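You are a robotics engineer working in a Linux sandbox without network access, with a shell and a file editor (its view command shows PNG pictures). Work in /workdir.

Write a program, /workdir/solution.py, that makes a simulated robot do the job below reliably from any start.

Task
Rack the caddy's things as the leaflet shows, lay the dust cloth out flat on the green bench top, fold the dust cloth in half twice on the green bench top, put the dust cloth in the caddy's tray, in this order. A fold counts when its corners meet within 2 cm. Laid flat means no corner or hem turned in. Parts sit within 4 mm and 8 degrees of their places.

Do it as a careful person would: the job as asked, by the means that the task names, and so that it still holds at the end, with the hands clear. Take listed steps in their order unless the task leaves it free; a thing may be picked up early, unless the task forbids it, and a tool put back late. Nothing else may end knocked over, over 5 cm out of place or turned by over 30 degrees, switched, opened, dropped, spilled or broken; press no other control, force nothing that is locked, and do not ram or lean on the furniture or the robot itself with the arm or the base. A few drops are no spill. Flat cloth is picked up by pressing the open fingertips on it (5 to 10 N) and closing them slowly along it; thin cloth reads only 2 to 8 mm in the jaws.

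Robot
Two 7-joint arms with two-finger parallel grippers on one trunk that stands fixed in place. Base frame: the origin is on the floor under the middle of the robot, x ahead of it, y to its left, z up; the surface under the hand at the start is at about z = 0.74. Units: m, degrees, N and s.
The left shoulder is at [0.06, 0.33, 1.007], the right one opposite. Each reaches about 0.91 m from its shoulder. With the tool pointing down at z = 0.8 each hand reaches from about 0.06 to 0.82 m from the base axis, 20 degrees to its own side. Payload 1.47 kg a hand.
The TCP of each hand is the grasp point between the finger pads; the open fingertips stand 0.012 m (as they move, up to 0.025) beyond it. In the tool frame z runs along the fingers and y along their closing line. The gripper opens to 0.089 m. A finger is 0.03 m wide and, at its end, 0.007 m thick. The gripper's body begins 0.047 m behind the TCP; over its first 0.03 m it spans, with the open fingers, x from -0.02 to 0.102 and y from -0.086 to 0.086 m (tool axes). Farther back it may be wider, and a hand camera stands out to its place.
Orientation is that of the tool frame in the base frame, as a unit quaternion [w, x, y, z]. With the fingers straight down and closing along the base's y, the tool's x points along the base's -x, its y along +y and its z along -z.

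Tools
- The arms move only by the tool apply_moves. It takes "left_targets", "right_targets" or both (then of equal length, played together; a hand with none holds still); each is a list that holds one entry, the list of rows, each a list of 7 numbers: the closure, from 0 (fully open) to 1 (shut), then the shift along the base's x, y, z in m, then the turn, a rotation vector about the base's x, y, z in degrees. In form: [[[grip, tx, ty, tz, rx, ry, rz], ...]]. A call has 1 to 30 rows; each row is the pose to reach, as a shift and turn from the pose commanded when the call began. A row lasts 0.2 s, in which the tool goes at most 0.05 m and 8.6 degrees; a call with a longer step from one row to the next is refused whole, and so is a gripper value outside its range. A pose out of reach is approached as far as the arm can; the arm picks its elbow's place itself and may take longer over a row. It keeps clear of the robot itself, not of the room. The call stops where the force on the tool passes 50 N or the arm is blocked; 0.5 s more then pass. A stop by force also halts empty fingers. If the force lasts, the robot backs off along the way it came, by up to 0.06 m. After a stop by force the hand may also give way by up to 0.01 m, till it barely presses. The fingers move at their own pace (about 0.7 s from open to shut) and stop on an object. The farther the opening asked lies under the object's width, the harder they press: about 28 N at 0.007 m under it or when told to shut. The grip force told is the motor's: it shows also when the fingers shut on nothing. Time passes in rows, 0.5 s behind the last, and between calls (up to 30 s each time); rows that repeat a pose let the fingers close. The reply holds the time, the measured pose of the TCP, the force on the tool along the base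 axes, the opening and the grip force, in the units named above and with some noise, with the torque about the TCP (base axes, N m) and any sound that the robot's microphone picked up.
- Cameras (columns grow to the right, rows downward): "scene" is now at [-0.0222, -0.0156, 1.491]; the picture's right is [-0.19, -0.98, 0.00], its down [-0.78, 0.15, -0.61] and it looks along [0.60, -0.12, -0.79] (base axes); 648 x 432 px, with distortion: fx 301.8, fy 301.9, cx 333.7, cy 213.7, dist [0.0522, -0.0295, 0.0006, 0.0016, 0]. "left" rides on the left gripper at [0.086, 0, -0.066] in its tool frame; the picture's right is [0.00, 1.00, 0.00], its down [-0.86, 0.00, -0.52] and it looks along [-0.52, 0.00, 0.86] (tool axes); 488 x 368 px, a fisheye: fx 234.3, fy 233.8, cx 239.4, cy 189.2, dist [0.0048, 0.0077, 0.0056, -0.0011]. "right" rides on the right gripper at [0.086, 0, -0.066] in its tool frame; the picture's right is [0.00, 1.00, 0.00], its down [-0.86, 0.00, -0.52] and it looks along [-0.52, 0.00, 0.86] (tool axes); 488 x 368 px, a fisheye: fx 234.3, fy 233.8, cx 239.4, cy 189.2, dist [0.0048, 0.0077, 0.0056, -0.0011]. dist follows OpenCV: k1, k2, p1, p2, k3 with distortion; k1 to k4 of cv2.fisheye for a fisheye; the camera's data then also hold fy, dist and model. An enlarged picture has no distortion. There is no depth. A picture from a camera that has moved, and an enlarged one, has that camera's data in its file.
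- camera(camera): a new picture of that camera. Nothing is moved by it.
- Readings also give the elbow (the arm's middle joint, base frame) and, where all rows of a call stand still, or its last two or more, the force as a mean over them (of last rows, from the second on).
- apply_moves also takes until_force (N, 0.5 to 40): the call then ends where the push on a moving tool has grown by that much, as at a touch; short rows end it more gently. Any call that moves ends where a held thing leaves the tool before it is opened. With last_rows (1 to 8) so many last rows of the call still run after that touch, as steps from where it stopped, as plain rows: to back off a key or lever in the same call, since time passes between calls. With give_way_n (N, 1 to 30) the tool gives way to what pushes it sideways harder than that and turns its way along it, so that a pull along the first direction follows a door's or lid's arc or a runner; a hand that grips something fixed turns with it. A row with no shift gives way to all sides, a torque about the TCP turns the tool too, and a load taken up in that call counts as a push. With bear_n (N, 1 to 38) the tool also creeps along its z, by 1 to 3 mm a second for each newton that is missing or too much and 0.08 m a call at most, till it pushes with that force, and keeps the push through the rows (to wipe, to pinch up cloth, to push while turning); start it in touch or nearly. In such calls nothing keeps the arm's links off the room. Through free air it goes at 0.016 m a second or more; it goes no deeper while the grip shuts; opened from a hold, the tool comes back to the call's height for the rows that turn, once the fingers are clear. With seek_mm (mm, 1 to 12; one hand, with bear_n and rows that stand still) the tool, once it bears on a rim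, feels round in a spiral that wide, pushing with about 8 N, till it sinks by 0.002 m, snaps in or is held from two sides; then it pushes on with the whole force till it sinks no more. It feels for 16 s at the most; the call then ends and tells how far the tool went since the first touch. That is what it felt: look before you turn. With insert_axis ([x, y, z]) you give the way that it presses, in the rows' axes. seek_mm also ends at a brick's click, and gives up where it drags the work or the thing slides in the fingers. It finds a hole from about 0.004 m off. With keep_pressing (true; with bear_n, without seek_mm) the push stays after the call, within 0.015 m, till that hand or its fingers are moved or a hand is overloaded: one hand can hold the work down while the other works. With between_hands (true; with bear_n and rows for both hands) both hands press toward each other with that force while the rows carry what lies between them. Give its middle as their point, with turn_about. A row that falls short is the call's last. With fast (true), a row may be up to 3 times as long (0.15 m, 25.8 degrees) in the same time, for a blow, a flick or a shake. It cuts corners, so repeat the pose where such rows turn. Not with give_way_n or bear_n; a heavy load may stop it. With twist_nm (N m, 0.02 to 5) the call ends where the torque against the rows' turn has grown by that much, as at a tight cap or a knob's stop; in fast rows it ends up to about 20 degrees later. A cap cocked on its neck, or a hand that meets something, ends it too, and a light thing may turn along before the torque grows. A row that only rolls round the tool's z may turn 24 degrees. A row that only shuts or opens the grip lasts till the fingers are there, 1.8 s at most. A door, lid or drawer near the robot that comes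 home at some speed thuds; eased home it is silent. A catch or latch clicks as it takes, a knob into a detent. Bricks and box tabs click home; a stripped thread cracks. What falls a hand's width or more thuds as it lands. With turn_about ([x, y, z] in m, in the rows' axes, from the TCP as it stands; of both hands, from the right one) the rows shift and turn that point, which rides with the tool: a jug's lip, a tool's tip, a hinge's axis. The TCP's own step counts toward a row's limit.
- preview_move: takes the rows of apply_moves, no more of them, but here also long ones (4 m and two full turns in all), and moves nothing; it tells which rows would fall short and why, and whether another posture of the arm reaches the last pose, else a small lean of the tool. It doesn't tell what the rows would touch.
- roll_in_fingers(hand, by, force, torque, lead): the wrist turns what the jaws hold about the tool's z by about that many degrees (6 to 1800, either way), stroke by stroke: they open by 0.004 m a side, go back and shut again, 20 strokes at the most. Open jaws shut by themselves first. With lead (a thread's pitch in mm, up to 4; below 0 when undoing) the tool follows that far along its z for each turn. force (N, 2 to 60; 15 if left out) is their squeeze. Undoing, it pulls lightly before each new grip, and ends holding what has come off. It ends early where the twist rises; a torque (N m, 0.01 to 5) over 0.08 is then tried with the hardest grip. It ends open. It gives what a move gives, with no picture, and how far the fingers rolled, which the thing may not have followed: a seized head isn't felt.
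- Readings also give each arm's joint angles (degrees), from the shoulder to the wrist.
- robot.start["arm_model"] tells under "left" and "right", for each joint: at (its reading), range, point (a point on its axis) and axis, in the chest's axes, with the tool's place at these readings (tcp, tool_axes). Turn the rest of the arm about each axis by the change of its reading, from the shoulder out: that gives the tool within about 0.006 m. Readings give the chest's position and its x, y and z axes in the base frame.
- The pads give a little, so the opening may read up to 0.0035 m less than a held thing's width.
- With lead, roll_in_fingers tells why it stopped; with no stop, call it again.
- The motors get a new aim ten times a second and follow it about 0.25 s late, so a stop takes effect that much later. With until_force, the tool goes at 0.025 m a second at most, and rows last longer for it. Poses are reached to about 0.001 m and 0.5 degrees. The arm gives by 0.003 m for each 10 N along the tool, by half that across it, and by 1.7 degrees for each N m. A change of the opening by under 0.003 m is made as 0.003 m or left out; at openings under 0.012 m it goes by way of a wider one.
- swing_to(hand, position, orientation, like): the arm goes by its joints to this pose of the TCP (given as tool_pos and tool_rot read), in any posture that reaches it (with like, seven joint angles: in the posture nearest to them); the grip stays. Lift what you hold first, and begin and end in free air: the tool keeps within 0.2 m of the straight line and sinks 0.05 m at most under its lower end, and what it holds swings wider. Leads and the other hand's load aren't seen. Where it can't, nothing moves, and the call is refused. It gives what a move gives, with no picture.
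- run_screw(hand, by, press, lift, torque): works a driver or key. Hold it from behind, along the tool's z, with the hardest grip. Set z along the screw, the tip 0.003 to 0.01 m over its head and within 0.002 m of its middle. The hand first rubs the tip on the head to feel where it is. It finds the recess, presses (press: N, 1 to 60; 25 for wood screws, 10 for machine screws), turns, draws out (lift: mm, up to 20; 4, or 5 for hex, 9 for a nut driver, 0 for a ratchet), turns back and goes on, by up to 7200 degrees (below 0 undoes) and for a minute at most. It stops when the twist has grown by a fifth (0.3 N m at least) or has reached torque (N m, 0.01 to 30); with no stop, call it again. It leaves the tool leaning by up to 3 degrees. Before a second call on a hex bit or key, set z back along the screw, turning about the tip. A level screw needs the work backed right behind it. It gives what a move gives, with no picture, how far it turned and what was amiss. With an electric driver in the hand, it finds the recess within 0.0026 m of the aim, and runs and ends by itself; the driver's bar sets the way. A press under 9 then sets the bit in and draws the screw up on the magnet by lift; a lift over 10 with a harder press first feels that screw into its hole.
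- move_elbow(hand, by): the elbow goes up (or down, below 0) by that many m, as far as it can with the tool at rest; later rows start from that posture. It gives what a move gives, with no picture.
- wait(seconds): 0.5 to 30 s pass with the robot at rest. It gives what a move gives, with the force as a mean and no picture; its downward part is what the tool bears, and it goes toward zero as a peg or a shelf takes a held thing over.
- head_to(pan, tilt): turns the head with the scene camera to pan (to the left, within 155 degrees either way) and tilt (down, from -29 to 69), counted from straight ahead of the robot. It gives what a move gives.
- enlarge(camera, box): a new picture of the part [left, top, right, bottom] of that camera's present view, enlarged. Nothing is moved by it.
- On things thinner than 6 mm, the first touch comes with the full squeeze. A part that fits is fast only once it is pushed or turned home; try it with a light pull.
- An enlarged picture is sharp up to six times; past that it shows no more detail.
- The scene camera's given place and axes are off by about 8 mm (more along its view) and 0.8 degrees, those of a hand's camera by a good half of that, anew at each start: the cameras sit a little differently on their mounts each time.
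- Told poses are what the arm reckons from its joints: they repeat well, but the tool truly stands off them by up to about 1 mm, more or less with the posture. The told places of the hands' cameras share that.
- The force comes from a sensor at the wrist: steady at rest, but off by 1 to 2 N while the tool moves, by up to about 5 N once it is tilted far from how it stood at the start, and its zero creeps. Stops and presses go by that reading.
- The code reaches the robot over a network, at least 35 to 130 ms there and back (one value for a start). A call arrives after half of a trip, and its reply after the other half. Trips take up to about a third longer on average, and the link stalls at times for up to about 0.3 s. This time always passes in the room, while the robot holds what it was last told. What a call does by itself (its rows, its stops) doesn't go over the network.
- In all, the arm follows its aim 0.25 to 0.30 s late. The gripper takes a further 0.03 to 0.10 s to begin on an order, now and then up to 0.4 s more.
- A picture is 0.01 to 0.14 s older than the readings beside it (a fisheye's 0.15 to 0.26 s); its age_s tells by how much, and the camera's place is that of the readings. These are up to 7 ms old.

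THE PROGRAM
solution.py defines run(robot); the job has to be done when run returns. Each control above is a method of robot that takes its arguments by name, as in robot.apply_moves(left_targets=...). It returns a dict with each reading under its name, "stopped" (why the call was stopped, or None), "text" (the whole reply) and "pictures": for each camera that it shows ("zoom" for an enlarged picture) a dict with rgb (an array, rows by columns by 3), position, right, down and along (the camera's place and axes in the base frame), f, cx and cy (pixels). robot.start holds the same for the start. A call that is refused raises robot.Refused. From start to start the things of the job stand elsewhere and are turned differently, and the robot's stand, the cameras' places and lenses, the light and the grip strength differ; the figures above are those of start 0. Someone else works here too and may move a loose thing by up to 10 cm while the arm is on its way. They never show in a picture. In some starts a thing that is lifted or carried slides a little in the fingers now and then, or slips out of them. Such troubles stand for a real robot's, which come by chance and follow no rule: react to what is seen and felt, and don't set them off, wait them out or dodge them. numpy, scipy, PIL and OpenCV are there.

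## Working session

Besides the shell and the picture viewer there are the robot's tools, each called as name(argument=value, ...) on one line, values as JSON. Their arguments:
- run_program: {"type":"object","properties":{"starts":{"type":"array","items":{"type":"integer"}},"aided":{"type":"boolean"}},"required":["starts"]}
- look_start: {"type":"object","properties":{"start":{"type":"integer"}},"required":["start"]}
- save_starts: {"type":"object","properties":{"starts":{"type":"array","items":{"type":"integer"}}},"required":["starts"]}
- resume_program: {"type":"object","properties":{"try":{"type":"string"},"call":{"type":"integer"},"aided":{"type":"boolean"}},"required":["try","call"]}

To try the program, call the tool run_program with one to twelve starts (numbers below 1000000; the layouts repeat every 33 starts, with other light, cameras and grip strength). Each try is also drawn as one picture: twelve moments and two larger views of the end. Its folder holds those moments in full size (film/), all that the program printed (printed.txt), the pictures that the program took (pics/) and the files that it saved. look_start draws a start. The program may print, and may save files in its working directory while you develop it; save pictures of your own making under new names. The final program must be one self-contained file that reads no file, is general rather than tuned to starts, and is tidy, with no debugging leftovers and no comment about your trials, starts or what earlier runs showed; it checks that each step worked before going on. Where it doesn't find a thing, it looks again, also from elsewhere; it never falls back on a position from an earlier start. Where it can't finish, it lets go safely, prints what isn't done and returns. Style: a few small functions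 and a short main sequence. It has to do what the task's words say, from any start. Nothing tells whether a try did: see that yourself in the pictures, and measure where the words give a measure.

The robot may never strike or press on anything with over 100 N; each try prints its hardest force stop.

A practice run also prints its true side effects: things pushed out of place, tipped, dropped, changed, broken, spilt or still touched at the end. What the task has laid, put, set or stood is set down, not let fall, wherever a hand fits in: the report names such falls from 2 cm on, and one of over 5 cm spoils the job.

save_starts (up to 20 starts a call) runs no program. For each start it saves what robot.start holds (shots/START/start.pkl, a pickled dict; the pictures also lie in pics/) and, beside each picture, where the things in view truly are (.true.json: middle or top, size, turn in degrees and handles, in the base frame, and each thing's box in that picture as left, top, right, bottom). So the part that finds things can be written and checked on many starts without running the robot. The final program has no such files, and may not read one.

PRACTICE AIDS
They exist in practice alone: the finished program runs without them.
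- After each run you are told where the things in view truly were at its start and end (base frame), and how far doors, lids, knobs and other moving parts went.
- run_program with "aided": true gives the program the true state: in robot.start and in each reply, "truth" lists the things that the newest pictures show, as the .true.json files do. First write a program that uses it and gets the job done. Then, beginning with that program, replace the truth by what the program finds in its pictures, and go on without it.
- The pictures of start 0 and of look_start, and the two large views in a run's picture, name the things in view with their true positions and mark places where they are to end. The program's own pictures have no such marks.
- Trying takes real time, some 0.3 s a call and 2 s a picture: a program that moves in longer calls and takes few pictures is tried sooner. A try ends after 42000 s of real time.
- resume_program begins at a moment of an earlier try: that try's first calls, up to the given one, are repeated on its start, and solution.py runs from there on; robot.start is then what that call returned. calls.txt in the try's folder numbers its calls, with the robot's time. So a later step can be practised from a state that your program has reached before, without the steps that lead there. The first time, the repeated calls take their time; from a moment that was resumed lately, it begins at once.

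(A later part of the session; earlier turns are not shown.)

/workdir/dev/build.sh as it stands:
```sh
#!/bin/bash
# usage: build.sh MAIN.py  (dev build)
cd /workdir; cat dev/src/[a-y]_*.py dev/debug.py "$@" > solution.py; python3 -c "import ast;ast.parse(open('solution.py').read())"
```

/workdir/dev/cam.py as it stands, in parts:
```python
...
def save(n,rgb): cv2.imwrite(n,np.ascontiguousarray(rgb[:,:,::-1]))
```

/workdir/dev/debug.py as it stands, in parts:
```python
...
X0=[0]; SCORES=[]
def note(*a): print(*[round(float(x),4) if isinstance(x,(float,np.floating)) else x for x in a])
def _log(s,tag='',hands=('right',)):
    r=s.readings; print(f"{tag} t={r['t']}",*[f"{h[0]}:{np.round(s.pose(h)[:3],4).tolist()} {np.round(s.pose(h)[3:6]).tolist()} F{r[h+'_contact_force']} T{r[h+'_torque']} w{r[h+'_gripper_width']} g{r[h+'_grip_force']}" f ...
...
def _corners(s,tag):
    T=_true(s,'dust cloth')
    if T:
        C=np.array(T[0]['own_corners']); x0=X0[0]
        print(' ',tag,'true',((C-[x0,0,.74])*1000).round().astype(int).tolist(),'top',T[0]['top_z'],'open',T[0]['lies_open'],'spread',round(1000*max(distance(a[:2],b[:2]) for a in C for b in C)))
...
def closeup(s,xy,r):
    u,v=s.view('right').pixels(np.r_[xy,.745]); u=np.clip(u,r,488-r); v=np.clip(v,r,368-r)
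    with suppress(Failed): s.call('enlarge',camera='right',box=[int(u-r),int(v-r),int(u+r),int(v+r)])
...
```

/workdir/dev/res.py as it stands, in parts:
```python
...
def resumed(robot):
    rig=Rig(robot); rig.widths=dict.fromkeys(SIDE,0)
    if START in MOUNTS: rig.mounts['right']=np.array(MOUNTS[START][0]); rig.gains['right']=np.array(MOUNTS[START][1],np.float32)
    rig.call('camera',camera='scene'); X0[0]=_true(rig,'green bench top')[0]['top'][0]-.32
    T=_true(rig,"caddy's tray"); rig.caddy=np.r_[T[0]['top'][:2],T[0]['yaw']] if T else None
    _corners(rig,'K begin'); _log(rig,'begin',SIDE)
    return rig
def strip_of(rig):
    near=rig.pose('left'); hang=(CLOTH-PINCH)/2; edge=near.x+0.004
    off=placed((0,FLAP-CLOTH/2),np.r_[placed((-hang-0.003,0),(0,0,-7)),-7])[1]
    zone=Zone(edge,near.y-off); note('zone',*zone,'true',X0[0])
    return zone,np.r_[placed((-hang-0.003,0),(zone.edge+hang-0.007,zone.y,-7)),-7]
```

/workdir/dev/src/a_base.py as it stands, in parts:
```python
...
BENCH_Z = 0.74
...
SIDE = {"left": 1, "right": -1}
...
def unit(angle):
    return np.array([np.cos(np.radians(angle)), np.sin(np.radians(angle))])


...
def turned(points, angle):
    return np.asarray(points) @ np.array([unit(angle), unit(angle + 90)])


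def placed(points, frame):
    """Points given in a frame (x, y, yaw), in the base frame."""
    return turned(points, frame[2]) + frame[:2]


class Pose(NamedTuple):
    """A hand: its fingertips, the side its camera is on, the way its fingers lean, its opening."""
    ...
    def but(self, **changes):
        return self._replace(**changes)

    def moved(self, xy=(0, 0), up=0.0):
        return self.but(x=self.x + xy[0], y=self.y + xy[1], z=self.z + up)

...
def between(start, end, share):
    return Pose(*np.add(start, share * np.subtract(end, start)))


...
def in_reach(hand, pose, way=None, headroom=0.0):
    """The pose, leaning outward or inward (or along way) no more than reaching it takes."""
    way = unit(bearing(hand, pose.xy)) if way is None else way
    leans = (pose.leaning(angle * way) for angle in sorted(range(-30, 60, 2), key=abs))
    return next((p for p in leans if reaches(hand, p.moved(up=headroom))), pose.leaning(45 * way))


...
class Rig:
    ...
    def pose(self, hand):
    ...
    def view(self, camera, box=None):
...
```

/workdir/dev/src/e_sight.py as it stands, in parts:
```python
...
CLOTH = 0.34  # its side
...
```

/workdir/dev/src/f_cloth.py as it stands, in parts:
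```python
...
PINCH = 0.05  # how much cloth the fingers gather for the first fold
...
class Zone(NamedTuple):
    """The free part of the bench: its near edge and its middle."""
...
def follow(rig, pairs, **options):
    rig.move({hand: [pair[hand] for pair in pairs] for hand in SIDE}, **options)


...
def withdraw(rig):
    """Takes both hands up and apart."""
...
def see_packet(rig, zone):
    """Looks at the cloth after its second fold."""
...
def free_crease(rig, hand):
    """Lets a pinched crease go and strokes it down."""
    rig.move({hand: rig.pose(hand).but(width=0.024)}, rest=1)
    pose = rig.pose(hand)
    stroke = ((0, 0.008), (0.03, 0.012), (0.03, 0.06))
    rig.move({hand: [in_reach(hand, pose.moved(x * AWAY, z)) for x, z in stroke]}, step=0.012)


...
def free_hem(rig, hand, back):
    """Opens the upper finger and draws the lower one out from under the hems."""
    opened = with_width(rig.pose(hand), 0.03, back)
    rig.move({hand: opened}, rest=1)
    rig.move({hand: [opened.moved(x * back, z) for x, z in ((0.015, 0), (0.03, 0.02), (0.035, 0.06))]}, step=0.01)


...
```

```bash
cd /workdir; cat > dev/l.py <<'E'
import sys,glob,re,json,numpy as np
g=lambda l:np.array(json.loads(re.search(r'true (\[\[.*?\]\])',l)[1]),float)
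f=lambda v:','.join('%d'%x for x in np.round(v))
for run in ('034','037'):
  for d in sorted(glob.glob(f'/workdir/runs/{run}_start*')):
    L=open(d+'/log.txt').read().split('\n'); K={l.split()[1]:g(l) for l in L if l.strip().startswith('K ')}
    if 'free' not in K: continue
    S=K['strip']
    print(d[-3:],'c2',f(S[2][[0,2]]),'c01',f(S[0]-S[1]),'| c32:',*[k+' '+f(K[k][3]-K[k][2]) for k in ('strip','grip','s1','free','pushed','grip2','lifted','laid') if k in K],'| c2g',f(K['grip'][2][[0,2]]))
E
dev/py l.py; ls runs/038_start990/pics/*zoom.png | tail -9; python3 -c "
from PIL import Image
for n in (222,237): print(Image.open(f'/workdir/runs/038_start990/pics/{n}_zoom.png').size)"
```

```text
264 c2 -32,-4 c01 3,10,-2 | c32: strip 4,6,-5 grip 4,6,-5 s1 5,0,-4 free 5,-5,2 pushed 3,-6,3 grip2 1,-7,0 lifted 1,-7,-1 laid 8,2,-1 | c2g -27,28
267 c2 -30,-3 c01 2,11,-2 | c32: strip 1,4,-3 grip 4,5,-4 s1 5,0,-4 free 9,0,3 pushed 7,-4,2 grip2 4,-4,-2 lifted 2,-4,-3 laid -2,5,-3 | c2g -27,28
269 c2 -27,-2 c01 4,10,-1 | c32: strip 2,6,-2 grip 3,6,-5 s1 4,0,-3 free 10,0,2 pushed 6,-7,7 grip2 4,-10,1 lifted 3,-10,-3 laid -5,12,-3 | c2g -24,27
271 c2 -26,1 c01 2,9,-2 | c32: strip 2,1,-4 grip 3,1,-4 s1 4,4,-3 free 9,6,3 pushed 8,7,2 grip2 5,6,-3 lifted 2,5,-5 laid -1,-5,-5 | c2g -21,26
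273 c2 -30,-5 c01 1,10,-2 | c32: strip 1,4,-3 grip 2,3,-3 s1 4,1,-2 free 9,5,1 pushed 9,5,3 grip2 5,4,-3 lifted 4,5,-7 laid 4,4,-6 | c2g -26,27
276 c2 -30,3 c01 4,9,-2 | c32: strip 1,4,-8 grip 3,3,-3 s1 4,3,-3 free 7,0,3 pushed 7,-1,5 grip2 3,-3,-2 lifted 1,-3,-3 laid 2,-3,-4 | c2g -25,30
280 c2 -28,-4 c01 3,11,-2 | c32: strip 1,5,-2 grip 3,5,-4 s1 4,0,-3 free 8,5,0 pushed 7,7,6 grip2 3,4,-1 lifted 3,3,-2 laid -2,1,-3 | c2g -25,29
282 c2 -29,-3 c01 3,8,-1 | c32: strip 1,4,-2 grip 4,3,-5 s1 5,2,-4 free 10,4,3 pushed 10,10,1 grip2 6,10,-6 lifted 2,11,-8 laid -3,-11,-8 | c2g -26,29
285 c2 -26,-2 c01 1,11,-2 | c32: strip 0,1,-2 grip 2,1,-3 s1 4,3,-2 free 5,7,-2 pushed 4,7,1 grip2 2,5,1 lifted 2,5,-1 laid 2,4,-2 | c2g -23,26
289 c2 -27,-2 c01 6,10,-1 | c32: strip 4,0,-2 grip 7,2,-6 s1 7,3,-7 free 13,7,-2 pushed 14,9,-1 grip2 9,7,-6 lifted 6,7,-11 laid -5,-7,-12 | c2g -26,29
291 c2 -29,-3 c01 1,9,-1 | c32: strip 2,3,-1 grip 4,2,-5 s1 6,3,-4 free 10,5,2 pushed 9,6,5 grip2 5,4,-3 lifted 2,4,-5 laid -2,-6,-5 | c2g -26,28
294 c2 -31,-4 c01 3,9,-2 | c32: strip 2,3,-4 grip 3,3,-4 s1 4,2,-2 free 7,7,-2 pushed 6,9,1 grip2 4,8,-1 lifted 4,8,-3 laid 8,6,-2 | c2g -27,28
467 c2 -29,-3 c01 2,8,-2 | c32: strip 2,2,-1 grip 3,2,-4 s1 5,3,-3 free 6,6,1 pushed 5,6,3 grip2 3,6,-1 lifted 2,5,-2 laid -3,-5,-3 | c2g -24,25
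473 c2 -29,-3 c01 4,11,-2 | c32: strip 5,6,-1 grip 5,4,-7 s1 6,0,-6 free 13,5,0 pushed 12,4,2 grip2 7,3,-5 lifted 4,3,-9 laid -2,4,-8 | c2g -21,36
474 c2 -27,-1 c01 3,10,-2 | c32: strip -1,3,-4 grip 1,2,-2 s1 4,2,-2 free 8,5,-1 pushed 8,7,1 grip2 5,4,-2 lifted 3,5,-6 laid 3,3,-6 | c2g -20,30
475 c2 -28,-2 c01 2,8,-2 | c32: strip 1,2,-2 grip 3,2,-4 s1 5,4,-3 free 7,1,2 pushed 7,2,2 grip2 3,-1,-2 lifted 2,0,-4 laid 1,1,-3 | c2g -22,27
476 c2 -16,-1 c01 9,24,-2 | c32: strip -19,22,-7 grip 5,33,-6 s1 -4,-27,-8 free -3,-24,16 pushed -11,-27,12 grip2 -7,-38,10 lifted -5,-39,11 laid -4,-38,11 | c2g -13,24
477 c2 -23,1 c01 1,9,-2 | c32: strip 4,1,-1 grip 4,1,-6 s1 6,3,-5 free 8,6,4 pushed 8,7,4 grip2 3,6,-2 lifted 3,5,-5 laid -2,-5,-5 | c2g -20,22
481 c2 -29,-3 c01 2,10,-2 | c32: strip 1,2,-4 grip 6,3,-6 s1 7,3,-6 free 11,9,3 pushed 11,10,2 grip2 7,10,-5 lifted 6,10,-7 laid -4,-10,-7 | c2g -26,29
485 c2 -26,-2 c01 3,10,-2 | c32: strip 2,6,-1 grip 2,5,-3 s1 3,1,-2 free 2,-3,3 pushed 1,-3,6 grip2 0,-6,1 lifted 0,-5,1 laid 1,-5,2 | c2g -17,24
486 c2 -29,-4 c01 1,10,-2 | c32: strip 0,2,-5 grip 3,0,-3 s1 5,5,-3 free 7,5,5 pushed 3,2,2 grip2 4,3,-2 lifted 2,3,-4 laid 2,2,-3 | c2g -25,27
488 c2 -31,-7 c01 2,10,-2 | c32: strip 2,6,-2 grip 2,5,-4 s1 3,1,-3 free 8,0,3 pushed 7,0,4 grip2 4,-2,-2 lifted 2,-2,-4 laid 2,1,-3 | c2g -27,28
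490 c2 -28,-5 c01 3,7,-2 | c32: strip 0,0,-2 grip 2,-1,-3 s1 4,5,-3 free 7,6,-2 pushed 6,9,-1 grip2 3,7,-2 lifted 2,8,-4 laid 3,7,-4 | c2g -26,27
493 c2 -32,-4 c01 2,8,-1 | c32: strip 3,3,-7 grip 2,2,-3 s1 4,2,-2 free 7,7,-2 pushed 6,9,0 grip2 3,7,-1 lifted 3,7,-3 laid -8,4,-2 | c2g -28,28
runs/038_start990/pics/183_zoom.png
runs/038_start990/pics/186_zoom.png
runs/038_start990/pics/210_zoom.png
runs/038_start990/pics/222_zoom.png
runs/038_start990/pics/237_zoom.png
runs/038_start990/pics/255_zoom.png
runs/038_start990/pics/259_zoom.png
runs/038_start990/pics/267_zoom.png
runs/038_start990/pics/282_zoom.png
(488, 488)
(488, 488)
```

```bash
cd /workdir; cat > /tmp/m.py <<'E'
from PIL import Image, ImageDraw
import glob,sys,json,numpy as np,cv2
S=(990,999,1008,996)
W=Image.new('RGB',(488*4,976))
for i,s in enumerate(S):
    z=sorted(glob.glob(f'runs/038_start{s}/pics/*_zoom.png'))
    for j,p in enumerate((z[-6],z[-5])):
        im=Image.open(p).convert('RGB'); ImageDraw.Draw(im).text((4,4),f'{s} {p[-12:-9]}',fill='white')
        W.paste(im,(488*i,488*j))
W.save('/tmp/a.png')
E
python3 /tmp/m.py
```

```text
(no output)
```

View /tmp/a.png

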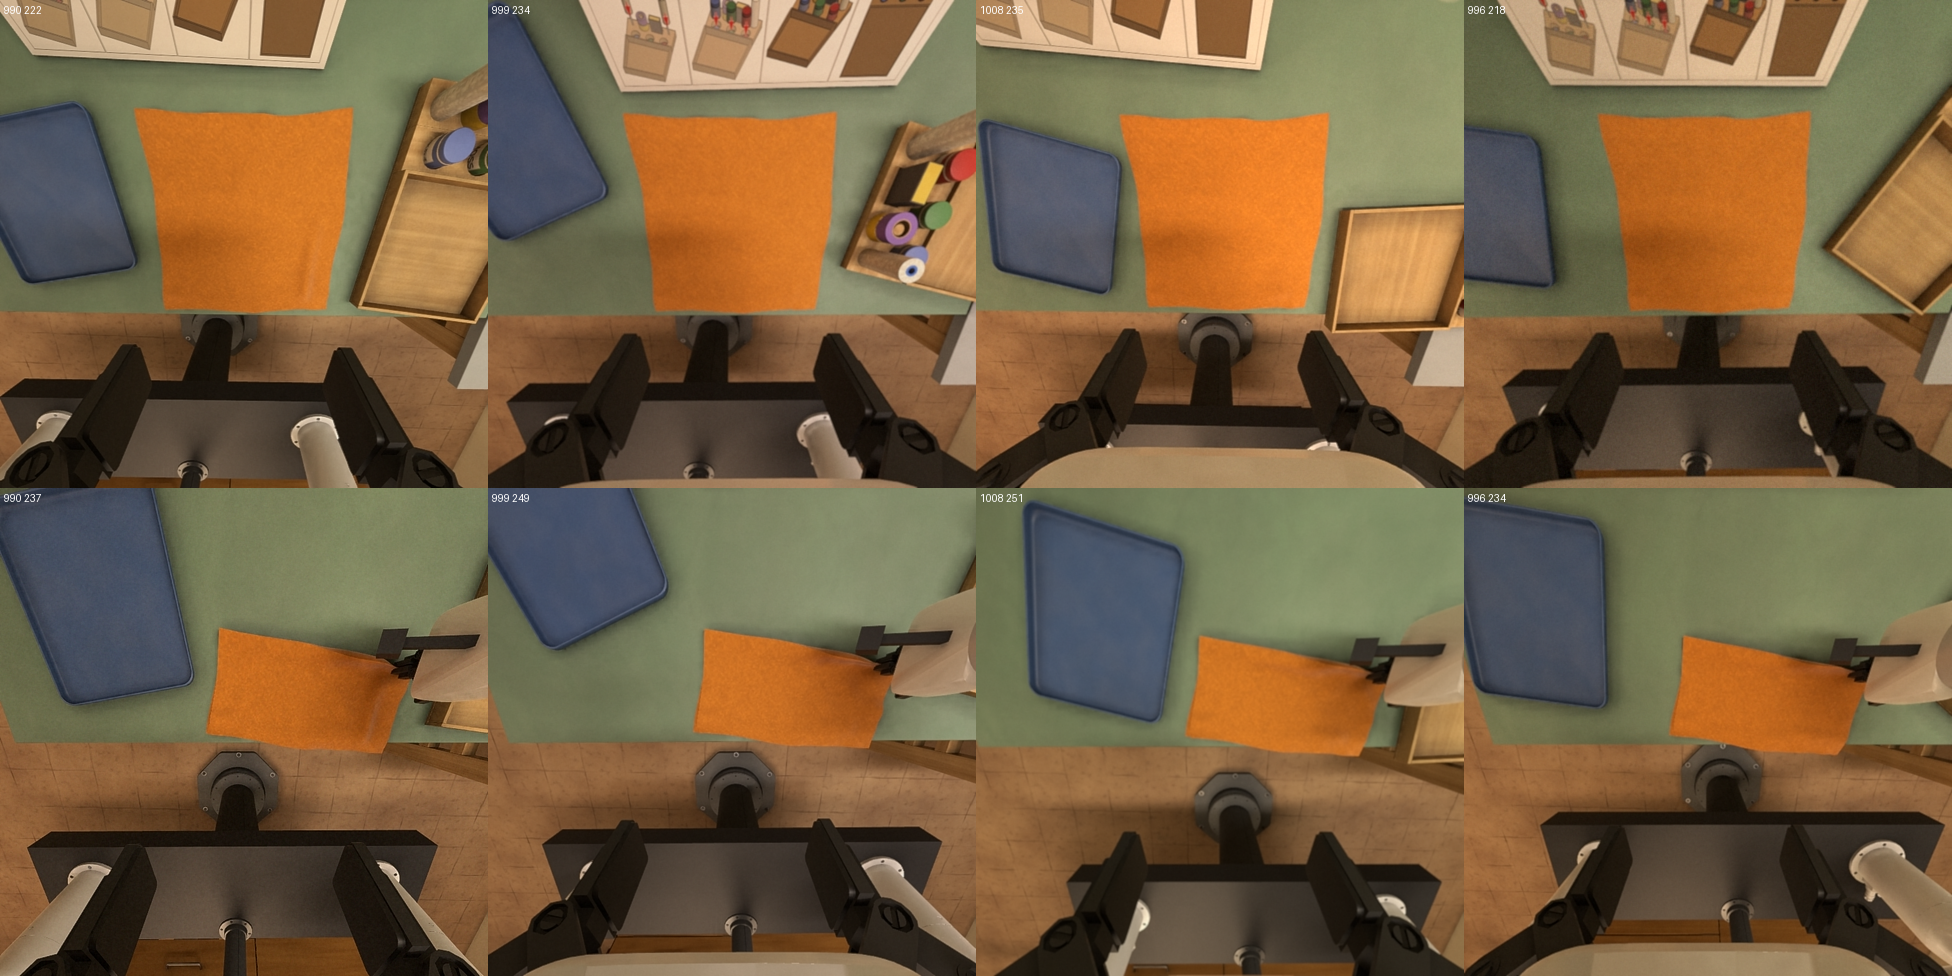

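```bash
cd /workdir; ls runs/039_start990/pics | grep png | tail -22 | tr '\n' ' '; cat > dev/mz.py <<'E'
"""mz.py RUN/ glob ncols width [a:b] : montage"""
from PIL import Image, ImageDraw
import glob,sys
P=[p for g in sys.argv[1].split(',') for p in eval('sorted(glob.glob("/workdir/runs/%s"))[%s]'%(g,sys.argv[4] if len(sys.argv)>4 else ':'))]
n,w=int(sys.argv[2]),int(sys.argv[3]); h=int(w*0.72)
W=Image.new('RGB',(n*w,h*((len(P)+n-1)//n)))
for i,p in enumerate(P):
    im=Image.open(p).convert('RGB'); im.thumbnail((w,h),Image.LANCZOS); ImageDraw.Draw(im).text((4,4),p.split('/')[3]+' '+p.split('/')[-1][:-4],fill='white'); W.paste(im,(w*(i%n),h*(i//n)))
W.save('/tmp/a.png')
E
dev/py mz.py '039_start990/pics/*.png' 4 480 4:16
```

```text
246_scene.png 248_zoom.png 250_zoom.png 253_zoom.png 254_left.png 256_zoom.png 257_left.png 259_zoom.png 266_zoom.png 267_right.png 268_zoom.png 270_zoom.png 277_zoom.png 283_zoom.png 285_zoom.png 290_right.png 295_zoom.png 296_right.png 297_zoom.png 
```

View /tmp/a.png

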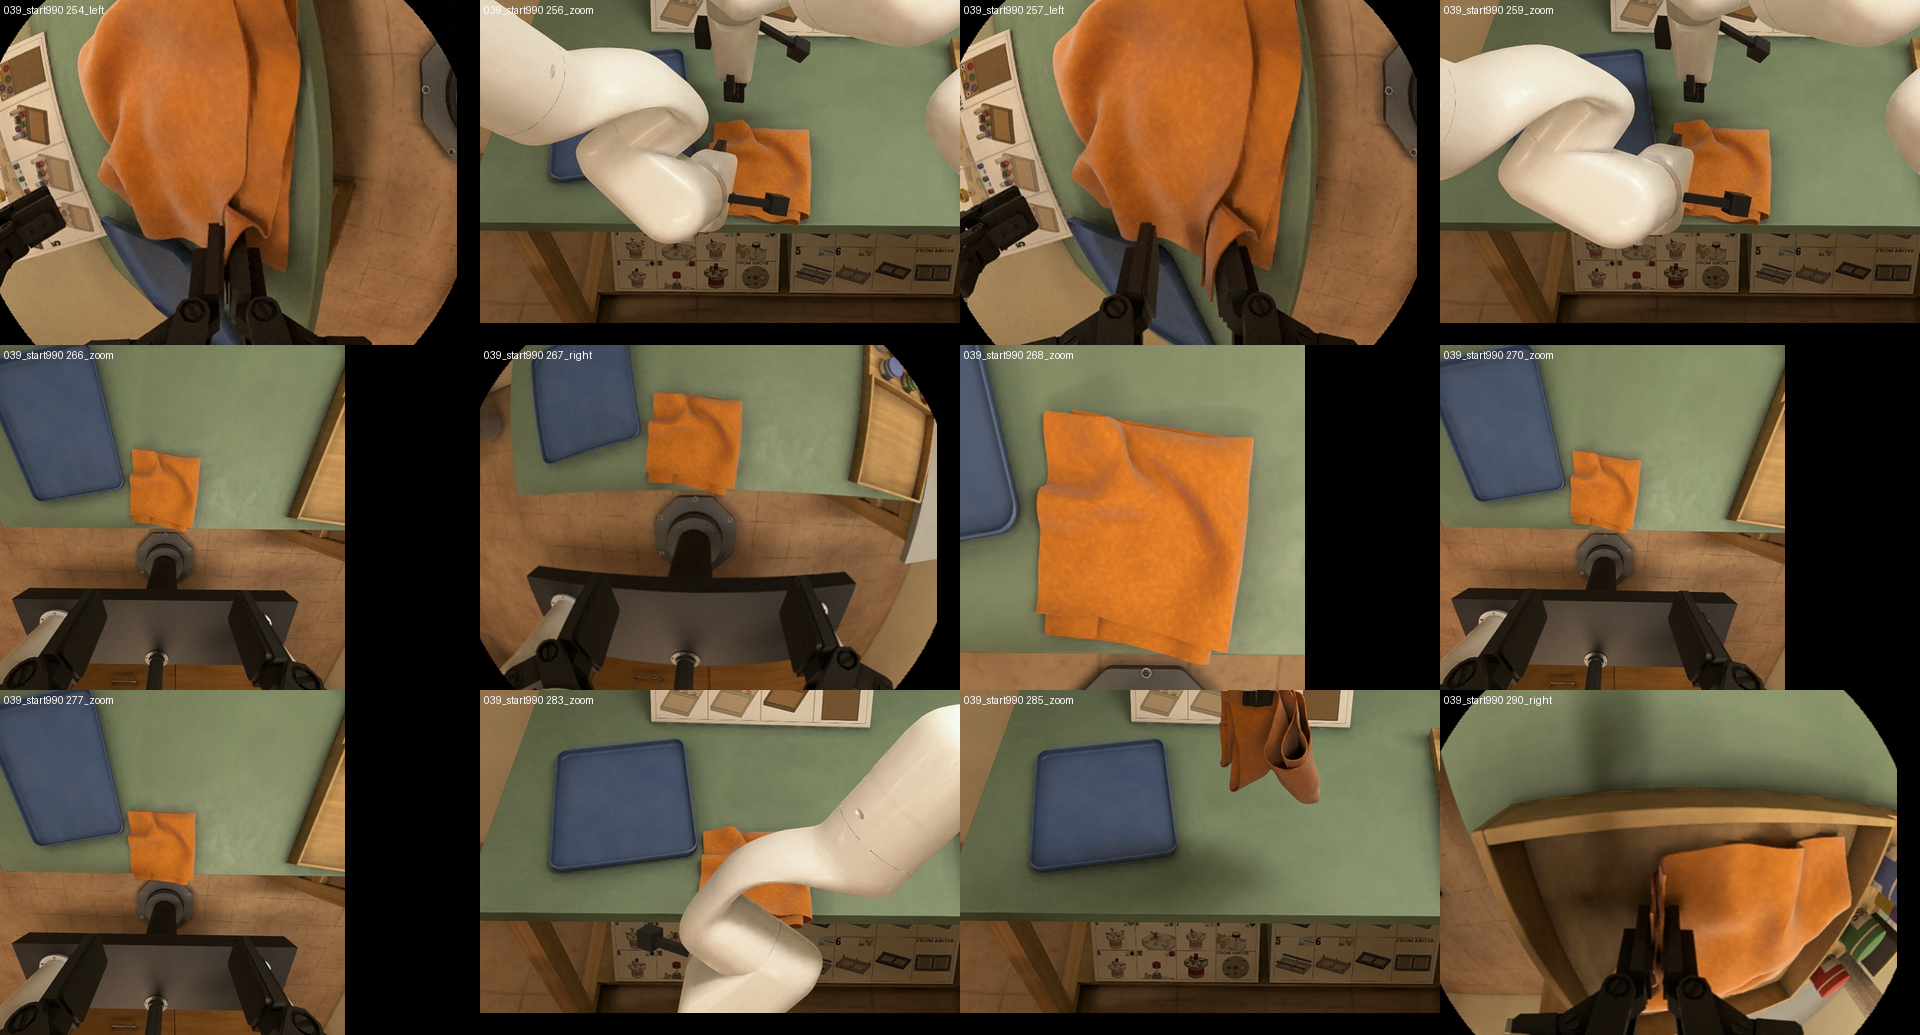

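```bash
cd /workdir; cat > dev/m_r2.py <<'E'
def fold_again(rig, zone, strip):
    way = strip[2]
    near, far = rig.pose("left"), rig.pose("right").but(lean_x=0, lean_y=0)
    def mirrored(pose, spring):
        return (*placed(turned(pose.xy - strip[:2], -way) * (1, -1) + spring, strip), BENCH_Z)
    near_goal = Pose(*mirrored(near, SN), 270 + 2 * way, *min(near.lean_x, LEAN) * unit(2 * way), 0)
    far_goal = Pose(*mirrored(far, SF), far.yaw - 180, width=0)
    def pair(share, z, turn):
        left, right = (between(a, b, share).but(z=BENCH_Z + z, yaw=between(a, b, turn).yaw)
                       for a, b in ((near, near_goal), (far, far_goal)))
        slack = np.sin(np.pi * turn)
        right = right.moved(-SLACK[0] * slack * unit(way), -SLACK[1] * slack * (share > 0.2))
        return {"left": left, "right": in_reach("right", right)}
    follow(rig, [pair(*key) for key in RISE], step=0.02, roll=True)
    for keys in FALL:
        follow(rig, [pair(*key) for key in keys], step=0.02, roll=True); rig.view('left'); _corners(rig,f'K s{keys[-1][0]}')
    _log(rig,'',SIDE)
    release(rig,way)
def release(rig,way):
    free_crease(rig, "right"); rig.view('left'); _corners(rig,'K crease')
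    free_hem(rig,'left',-unit(way))
def run(robot):
    rig=resumed(robot); zone,strip=strip_of(rig)
    fold_again(rig,zone,strip); withdraw(rig); p=see_packet(rig,zone); closeup(rig,p.centre,70)
SN,SF,LEAN,SLACK=(0.005,0.0015),(0,-0.005),38,(0.012,0.015)
RISE = ((0.02, 0.025, 0.08), (0.1, 0.065, 0.3), (0.25, 0.11, 0.45), (0.5, 0.13, 0.5))
FALL = (((0.6, 0.125, 0.7), (0.75, 0.103, 0.9)), ((0.9, 0.06, 1),), ((0.97, 0.03, 1), (1, 0.016, 1)))
E
cat > dev/v.py <<'E'
SN,SF=(0.0,0.0015),(0.002,-0.005)
FALL = (((0.6, 0.125, 0.7), (0.75, 0.103, 0.9)), ((0.9, 0.06, 1),), ((0.97, 0.03, 1), (1, 0.009, 1)))
E
dev/build.sh dev/res.py dev/m_r2.py dev/v.py
cat > dev/last.sh <<'E'
cd /workdir; d=$(ls -d runs/* | tail -1); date; grep -v -E '^(VARIANT|zone|begin|  K begin)' $d/log.txt | cut -c1-230; dev/py mz.py "${d#runs/}/pics/*.png" ${1:-4} 480 ${2:-1:} 
E
chmod +x dev/last.sh
```

```text
(no output)
```

resume_program(try="038_start990", call=207, aided=true)

```text
start 990: the program ran to its end; ended at 449 s after 21 calls; force stops 0; side effects: none; picture: runs/040_start990/film.png
truly, at the start (base frame, m): blue tester pot middle [0.452, -0.427, 0.774], turned -7.0 degrees; green tester pot middle [0.47, -0.282, 0.774], turned -7.0 degrees; red tester pot middle [0.615, -0.3, 0.774], turned -7.0 degrees; roller sleeve middle [0.606, -0.373, 0.796], turned -97.0 degrees; roller sleeve middle [0.597, -0.445, 0.796], turned -97.0 degrees; yellow edging tape middle [0.539, -0.324, 0.758], turned -97.0 degrees; purple edging tape middle [0.529, -0.403, 0.758], turned -97.0 degrees; sanding sponge middle [0.461, -0.355, 0.783], turned 173.0 degrees; dust cloth middle [0.606, 0.198, 0.757], its own corners [[0.7, 0.323, 0.745], [0.493, 0.284, 0.745], [0.498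, 0.08, 0.755], [0.723, 0.114, 0.745]], 43% lying open; green bench top top [0.721, -0.12, 0.74], turned -90.0 degrees; caddy's tray top [0.534, -0.364, 0.746], turned -97.0 degrees; paint caddy middle [0.59, -0.371, 0.775], turned -97.0 degrees; cloth tray middle [0.606, 0.196, 0.748], turned -81.0 degrees
truly, at the end (base frame, m): blue tester pot middle [0.687, -0.431, 0.774], turned 78.0 degrees; green tester pot middle [0.68, -0.503, 0.774], turned 80.0 degrees; red tester pot middle [0.671, -0.575, 0.774], turned 73.0 degrees; roller sleeve middle [0.724, -0.599, 0.816], turned -95.0 degrees; roller sleeve middle [0.745, -0.421, 0.816], turned -91.0 degrees; yellow edging tape middle [0.74, -0.474, 0.778], turned -121.0 degrees; purple edging tape middle [0.739, -0.474, 0.802], turned -99.0 degrees; sanding sponge middle [0.733, -0.539, 0.783], turned -97.0 degrees; dust cloth middle [0.486, -0.031, 0.746], its own corners [[0.413, 0.052, 0.741], [0.411, 0.046, 0.743], [0.412, 0.045, 0.755], [0.429, 0.058, 0.751]], 26% lying open; green bench top top [0.721, -0.12, 0.74], turned -90.0 degrees; caddy's tray top [0.533, -0.486, 0.746], turned -97.0 degrees; cloth tray middle [0.606, 0.196, 0.748], turned -81.0 degrees
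```

```bash
cd /workdir; dev/last.sh 4 1:
```

```text
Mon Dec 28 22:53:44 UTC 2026
  K s0.75 true [[13, 51, 1], [11, 45, 2], [12, -32, 128], [27, -24, 120]] top 0.868 open 0.27 spread 83
  K s0.9 true [[13, 51, 1], [11, 45, 2], [16, 14, 83], [28, 23, 72]] top 0.823 open 0.25 spread 37
  K s1 true [[13, 51, 1], [11, 45, 3], [22, 42, 35], [34, 50, 24]] top 0.775 open 0.25 spread 24
 t=431.0 l:[0.4366, 0.0244, 0.753] [-104.0, 37.0, -10.0] F[1.2, -0.9, 5.3] T[-0.26, -0.37, -0.08] w0.0028 g27.9 r:[0.5573, 0.0044, 0.7487] [-97.0, 0.0, -0.0] F[-0.6, 0.8, 1.2] T[-0.08, 0.0, 0.03] w0.0024 g28.0 
  K crease true [[13, 51, 1], [11, 45, 3], [22, 42, 35], [34, 51, 24]] top 0.775 open 0.26 spread 24
seen t 448.4 c [ 84. -31.] size [166. 162.] yaw -5.9 area 0.228 dent 178
   true [[12, 52, 1], [10, 46, 3], [11, 45, 15], [28, 58, 11]] top 0.77 open 0.26 spread 22
```

View /tmp/a.png

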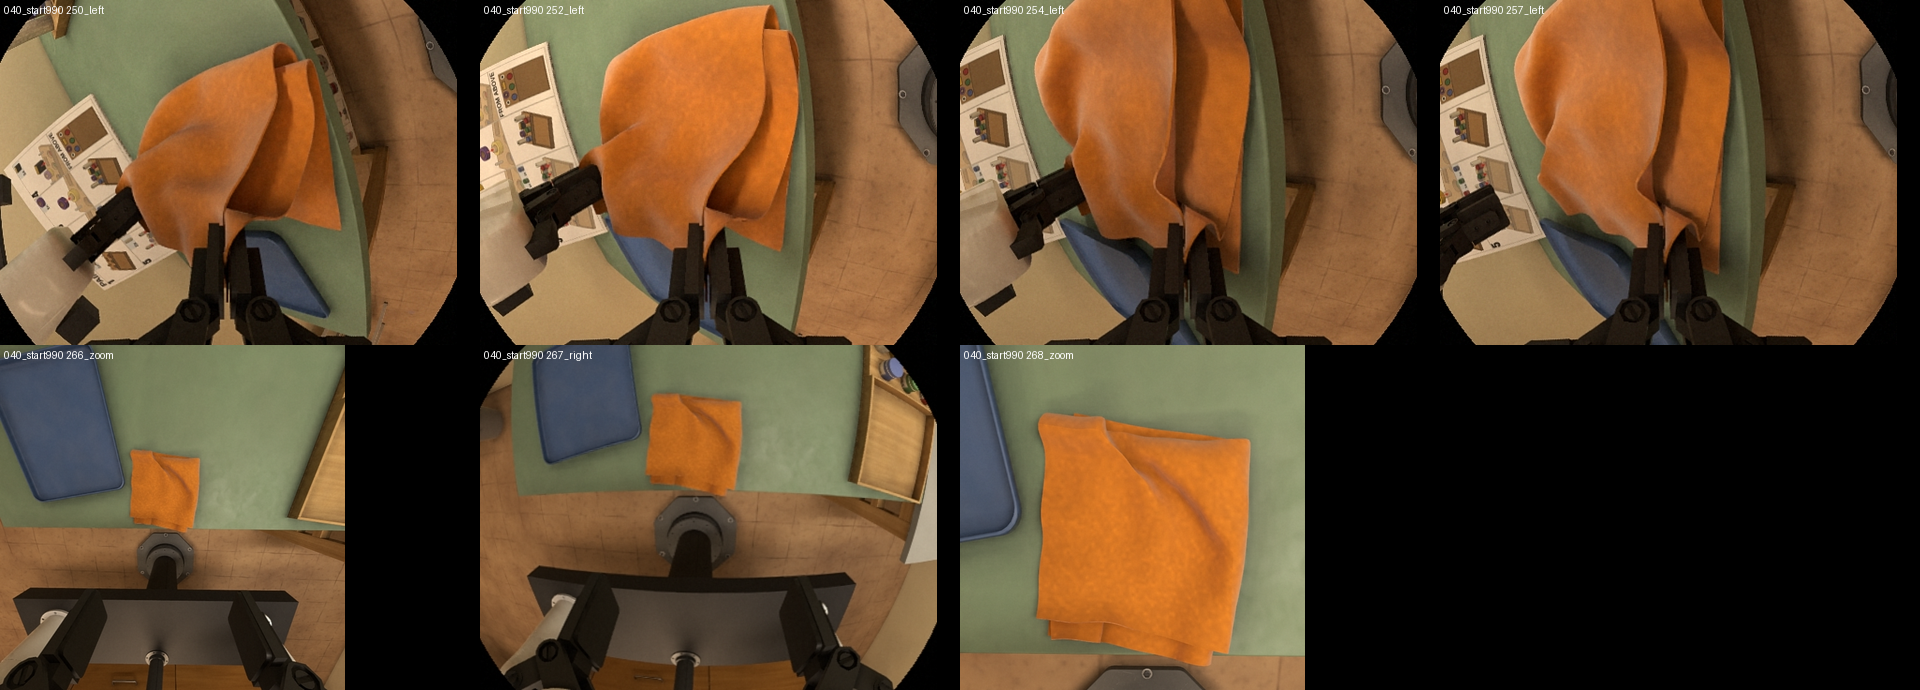

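```bash
cd /workdir; cat >> dev/res.py <<'E'
def strip_seen(rig):
    p=rig.pose('left'); zone=Zone(p.x+0.005,p.y-0.12); hang=(CLOTH-PINCH)/2; note('zone',*zone,'true',X0[0]); rig.widths['left']=0.024
    return zone,np.r_[placed((-hang-0.003,0),(zone.edge+hang-0.007,zone.y,-7)),-7]
E
sed -i 's/    rig=resumed(robot); zone,strip=strip_of(rig)/    rig=resumed(robot); zone,strip=strip_seen(rig); rig.view("left",[180,100,380,260]); grip_hem(rig, "left", hem_hold("left", zone, placed((0, FLAP - CLOTH \/ 2), strip)[1])); rig.view("left")/' dev/m_r1.py; dev/build.sh dev/res.py dev/m_r1.py
```

```text
(no output)
```

resume_program(try="038_start999", call=214, aided=true)

```text
start 999: the program ran to its end; ended at 486 s after 56 calls; force stops 0; side effects: none; picture: runs/041_start999/film.png
truly, at the start (base frame, m): blue tester pot middle [0.617, -0.567, 0.774], turned 76.0 degrees; green tester pot middle [0.475, -0.532, 0.774], turned 76.0 degrees; red tester pot middle [0.51, -0.39, 0.774], turned 76.0 degrees; roller sleeve middle [0.581, -0.407, 0.796], turned -14.0 degrees; roller sleeve middle [0.652, -0.425, 0.796], turned -14.0 degrees; yellow edging tape middle [0.524, -0.469, 0.758], turned -14.0 degrees; purple edging tape middle [0.603, -0.488, 0.758], turned -14.0 degrees; sanding sponge middle [0.546, -0.549, 0.783], turned -104.0 degrees; dust cloth middle [0.708, 0.27, 0.757], its own corners [[0.775, 0.411, 0.745], [0.58, 0.331, 0.745], [0.626, 0.132, 0.755], [0.84, 0.211, 0.745]], 43% lying open; green bench top top [0.721, -0.07, 0.74], turned -90.0 degrees; caddy's tray top [0.564, -0.478, 0.746], turned -14.0 degrees; paint caddy middle [0.577, -0.423, 0.775], turned -14.0 degrees; cloth tray middle [0.709, 0.268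, 0.748], turned -69.0 degrees
truly, at the end (base frame, m): blue tester pot middle [0.528, -0.399, 0.774], turned -13.0 degrees; green tester pot middle [0.596, -0.416, 0.774], turned -2.0 degrees; red tester pot middle [0.666, -0.433, 0.774], turned 54.0 degrees; roller sleeve middle [0.523, -0.341, 0.816], turned -13.0 degrees; roller sleeve middle [0.697, -0.384, 0.816], turned -12.0 degrees; yellow edging tape middle [0.576, -0.352, 0.778], turned 33.0 degrees; purple edging tape middle [0.577, -0.353, 0.802], turned 4.0 degrees; sanding sponge middle [0.638, -0.368, 0.783], turned -14.0 degrees; dust cloth middle [0.546, -0.533, 0.759], its own corners [[0.473, -0.458, 0.754], [0.471, -0.467, 0.755], [0.482, -0.462, 0.751], [0.496, -0.457, 0.755]], 22% lying open; green bench top top [0.721, -0.07, 0.74], turned -90.0 degrees; caddy's tray top [0.562, -0.56, 0.746], turned -14.0 degrees; paint caddy middle [0.576, -0.505, 0.775], turned -14.0 degrees
```

resume_program(try="038_start1008", call=215, aided=true)

```text
start 1008: the program ran to its end; ended at 508 s after 56 calls; force stops 0; side effects: none; picture: runs/042_start1008/film.png
truly, at the start (base frame, m): blue tester pot middle [0.545, -0.002, 0.774], turned -88.0 degrees; green tester pot middle [0.69, 0.004, 0.774], turned -88.0 degrees; red tester pot middle [0.697, -0.142, 0.774], turned -88.0 degrees; roller sleeve middle [0.624, -0.145, 0.796], turned -178.0 degrees; roller sleeve middle [0.551, -0.148, 0.796], turned -178.0 degrees; yellow edging tape middle [0.661, -0.07, 0.758], turned -178.0 degrees; purple edging tape middle [0.581, -0.074, 0.758], turned -178.0 degrees; sanding sponge middle [0.618, 0.001, 0.783], turned 92.0 degrees; dust cloth middle [0.691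, 0.281, 0.757], its own corners [[0.827, 0.359, 0.745], [0.621, 0.404, 0.745], [0.546, 0.215, 0.755], [0.766, 0.158, 0.745]], 42% lying open; green bench top top [0.821, 0.03, 0.74], turned -90.0 degrees; caddy's tray top [0.621, -0.072, 0.746], turned -178.0 degrees; cloth tray middle [0.691, 0.279, 0.748], turned -104.0 degrees; paint caddy middle [0.623, -0.129, 0.775], turned -178.0 degrees
truly, at the end (base frame, m): blue tester pot middle [0.675, -0.516, 0.774], turned -3.0 degrees; green tester pot middle [0.603, -0.519, 0.774], turned -11.0 degrees; red tester pot middle [0.529, -0.522, 0.774], turned -38.0 degrees; roller sleeve middle [0.514, -0.579, 0.816], turned -180.0 degrees; roller sleeve middle [0.694, -0.571, 0.816], turned 179.0 degrees; yellow edging tape middle [0.64, -0.574, 0.778], turned 153.0 degrees; purple edging tape middle [0.64, -0.574, 0.802], turned 176.0 degrees; sanding sponge middle [0.576, -0.576, 0.783], turned 3.0 degrees; dust cloth middle [0.596, -0.365, 0.753], its own corners [[0.507, -0.302, 0.747], [0.507, -0.313, 0.749], [0.505, -0.299, 0.748], [0.513, -0.303, 0.751]], 25% lying open; green bench top top [0.821, 0.03, 0.74], turned -90.0 degrees; caddy's tray top [0.595, -0.373, 0.746], turned -177.0 degrees; paint caddy middle [0.597, -0.43, 0.775], turned -177.0 degrees; cloth tray middle [0.691, 0.279, 0.748], turned -104.0 degrees
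```

```bash
cd /workdir; for d in $(ls -d runs/* | tail -2); do echo $d; stat -c %y $d/solution.py $d/log.txt; grep -v -E '^(VARIANT|begin| t=|seen)' $d/log.txt | cut -c1-170; done
```

```text
runs/041_start999
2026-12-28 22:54:37.441495253 +0000
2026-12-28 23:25:47.023219995 +0000
  K begin true [[14, 97, 1], [13, 88, 3], [-19, -246, 3], [-13, -243, 1]] top 0.769 open 0.51 spread 345
zone 0.4034 -0.0908 true 0.401
  K grip2 true [[14, 97, 1], [13, 88, 3], [-18, -242, 22], [-10, -242, 14]] top 0.769 open 0.51 spread 341
hem t=408.0 l:[0.402, -0.2211, 0.7466] [90.0, 51.0, 0.0] F[1.6, -1.5, 3.6] T[0.14, -0.28, 0.15] w0.0032 g27.3 
  K s0.5 true [[14, 97, 1], [13, 88, 3], [17, -74, 158], [26, -76, 151]] top 0.898 open 0.29 spread 173
  K s1 true [[15, 104, 1], [13, 95, 3], [30, 90, 36], [39, 92, 27]] top 0.776 open 0.25 spread 27
  K crease true [[15, 104, 1], [13, 95, 3], [30, 90, 35], [38, 92, 27]] top 0.775 open 0.25 spread 26
  K opened true [[15, 104, 1], [13, 95, 3], [34, 89, 33], [45, 96, 25]] top 0.773 open 0.25 spread 32
  K free true [[15, 104, 1], [13, 95, 3], [19, 93, 8], [34, 99, 10]] top 0.771 open 0.25 spread 21
   true [[15, 104, 1], [13, 95, 3], [19, 93, 8], [34, 99, 10]] top 0.771 open 0.25 spread 21
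   true [[15, 104, 1], [13, 95, 3], [19, 93, 8], [34, 99, 10]] top 0.771 open 0.25 spread 21
   true [[-24, 103, -6], [-26, 94, 0], [-20, 94, 5], [-6, 100, 9]] top 0.772 open 0.26 spread 21
PUSHED
  K grip2 true [[-18, 103, 19], [-18, 95, 25], [-13, 98, 22], [-4, 103, 15]] top 0.771 open 0.25 spread 16
hem t=457.9 r:[0.404, 0.0704, 0.7484] [90.0, 51.0, 0.0] F[2.4, 1.6, 7.4] T[-0.25, -0.24, -0.22] w0.0056 g26.7 
  K lifted true [[50, 42, 376], [54, 33, 380], [56, 37, 375], [62, 41, 364]] top 1.12 open 0.11 spread 12
K laid t 477.2 true [[-60, 83, 34], [-55, 75, 37], [-52, 78, 30], [-49, 82, 25]] top 0.795 open 0.2 spread 15
INTRAY t 485.8 true [[-111, 77, 8], [-111, 68, 9], [-101, 76, 5], [-89, 84, 9]] top 0.794 open 0.22 spread 27
runs/042_start1008
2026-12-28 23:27:48.580958118 +0000
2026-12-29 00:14:16.119089351 +0000
  K begin true [[16, 153, 1], [13, 142, 2], [-23, -190, 1], [-21, -187, -1]] top 0.768 open 0.5 spread 345
zone 0.5032 -0.035 true 0.501
  K grip2 true [[16, 153, 1], [13, 142, 2], [-22, -187, 29], [-17, -184, 24]] top 0.769 open 0.5 spread 342
hem t=428.4 l:[0.5037, -0.1654, 0.7478] [90.0, 51.0, -0.0] F[1.6, 0.7, 4.9] T[0.03, -0.24, -0.01] w0.0028 g28.1 
  K s0.5 true [[17, 154, 1], [13, 143, 2], [15, -17, 165], [20, -18, 160]] top 0.905 open 0.28 spread 172
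  K s1 true [[18, 157, 1], [14, 147, 3], [28, 148, 41], [33, 149, 37]] top 0.781 open 0.26 spread 19
  K crease true [[14, 157, 1], [10, 147, 3], [27, 148, 41], [32, 148, 37]] top 0.781 open 0.27 spread 22
  K opened true [[14, 157, 1], [10, 147, 3], [33, 147, 46], [39, 146, 44]] top 0.786 open 0.27 spread 29
  K free true [[14, 157, 1], [10, 147, 3], [10, 157, 3], [18, 154, 6]] top 0.764 open 0.27 spread 11
   true [[14, 157, 1], [10, 147, 3], [10, 157, 3], [18, 154, 6]] top 0.764 open 0.27 spread 11
   true [[14, 157, 1], [10, 147, 3], [10, 157, 3], [18, 154, 6]] top 0.764 open 0.27 spread 11
   true [[-16, 154, 1], [-19, 144, 3], [-20, 155, 2], [-13, 151, 6]] top 0.763 open 0.27 spread 11
PUSHED
SHORT right grip_hem [ 0.499  0.127  0.742 90.    50.354  0.     0.   ] 0.009 1 [25.3, 47.0, 38.4, 107.3, -106.1, 61.8, 41.7]
  K grip2 true [[-12, 153, 19], [-15, 143, 23], [-15, 157, 25], [-11, 151, 23]] top 0.767 open 0.26 spread 14
hem t=480.8 r:[0.5045, 0.1273, 0.7492] [89.0, 52.0, -0.0] F[2.3, -0.5, 6.9] T[-0.01, -0.18, 0.08] w0.0048 g28.6 
  K lifted true [[54, 93, 371], [54, 83, 375], [55, 96, 376], [57, 90, 372]] top 1.12 open 0.1 spread 13
K laid t 498.8 true [[55, -77, 32], [55, -67, 36], [54, -80, 38], [52, -75, 34]] top 0.787 open 0.23 spread 13
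INTRAY t 507.6 true [[84, -76, 1], [85, -65, 3], [86, -79, 2], [78, -74, 5]] top 0.779 open 0.25 spread 14
```

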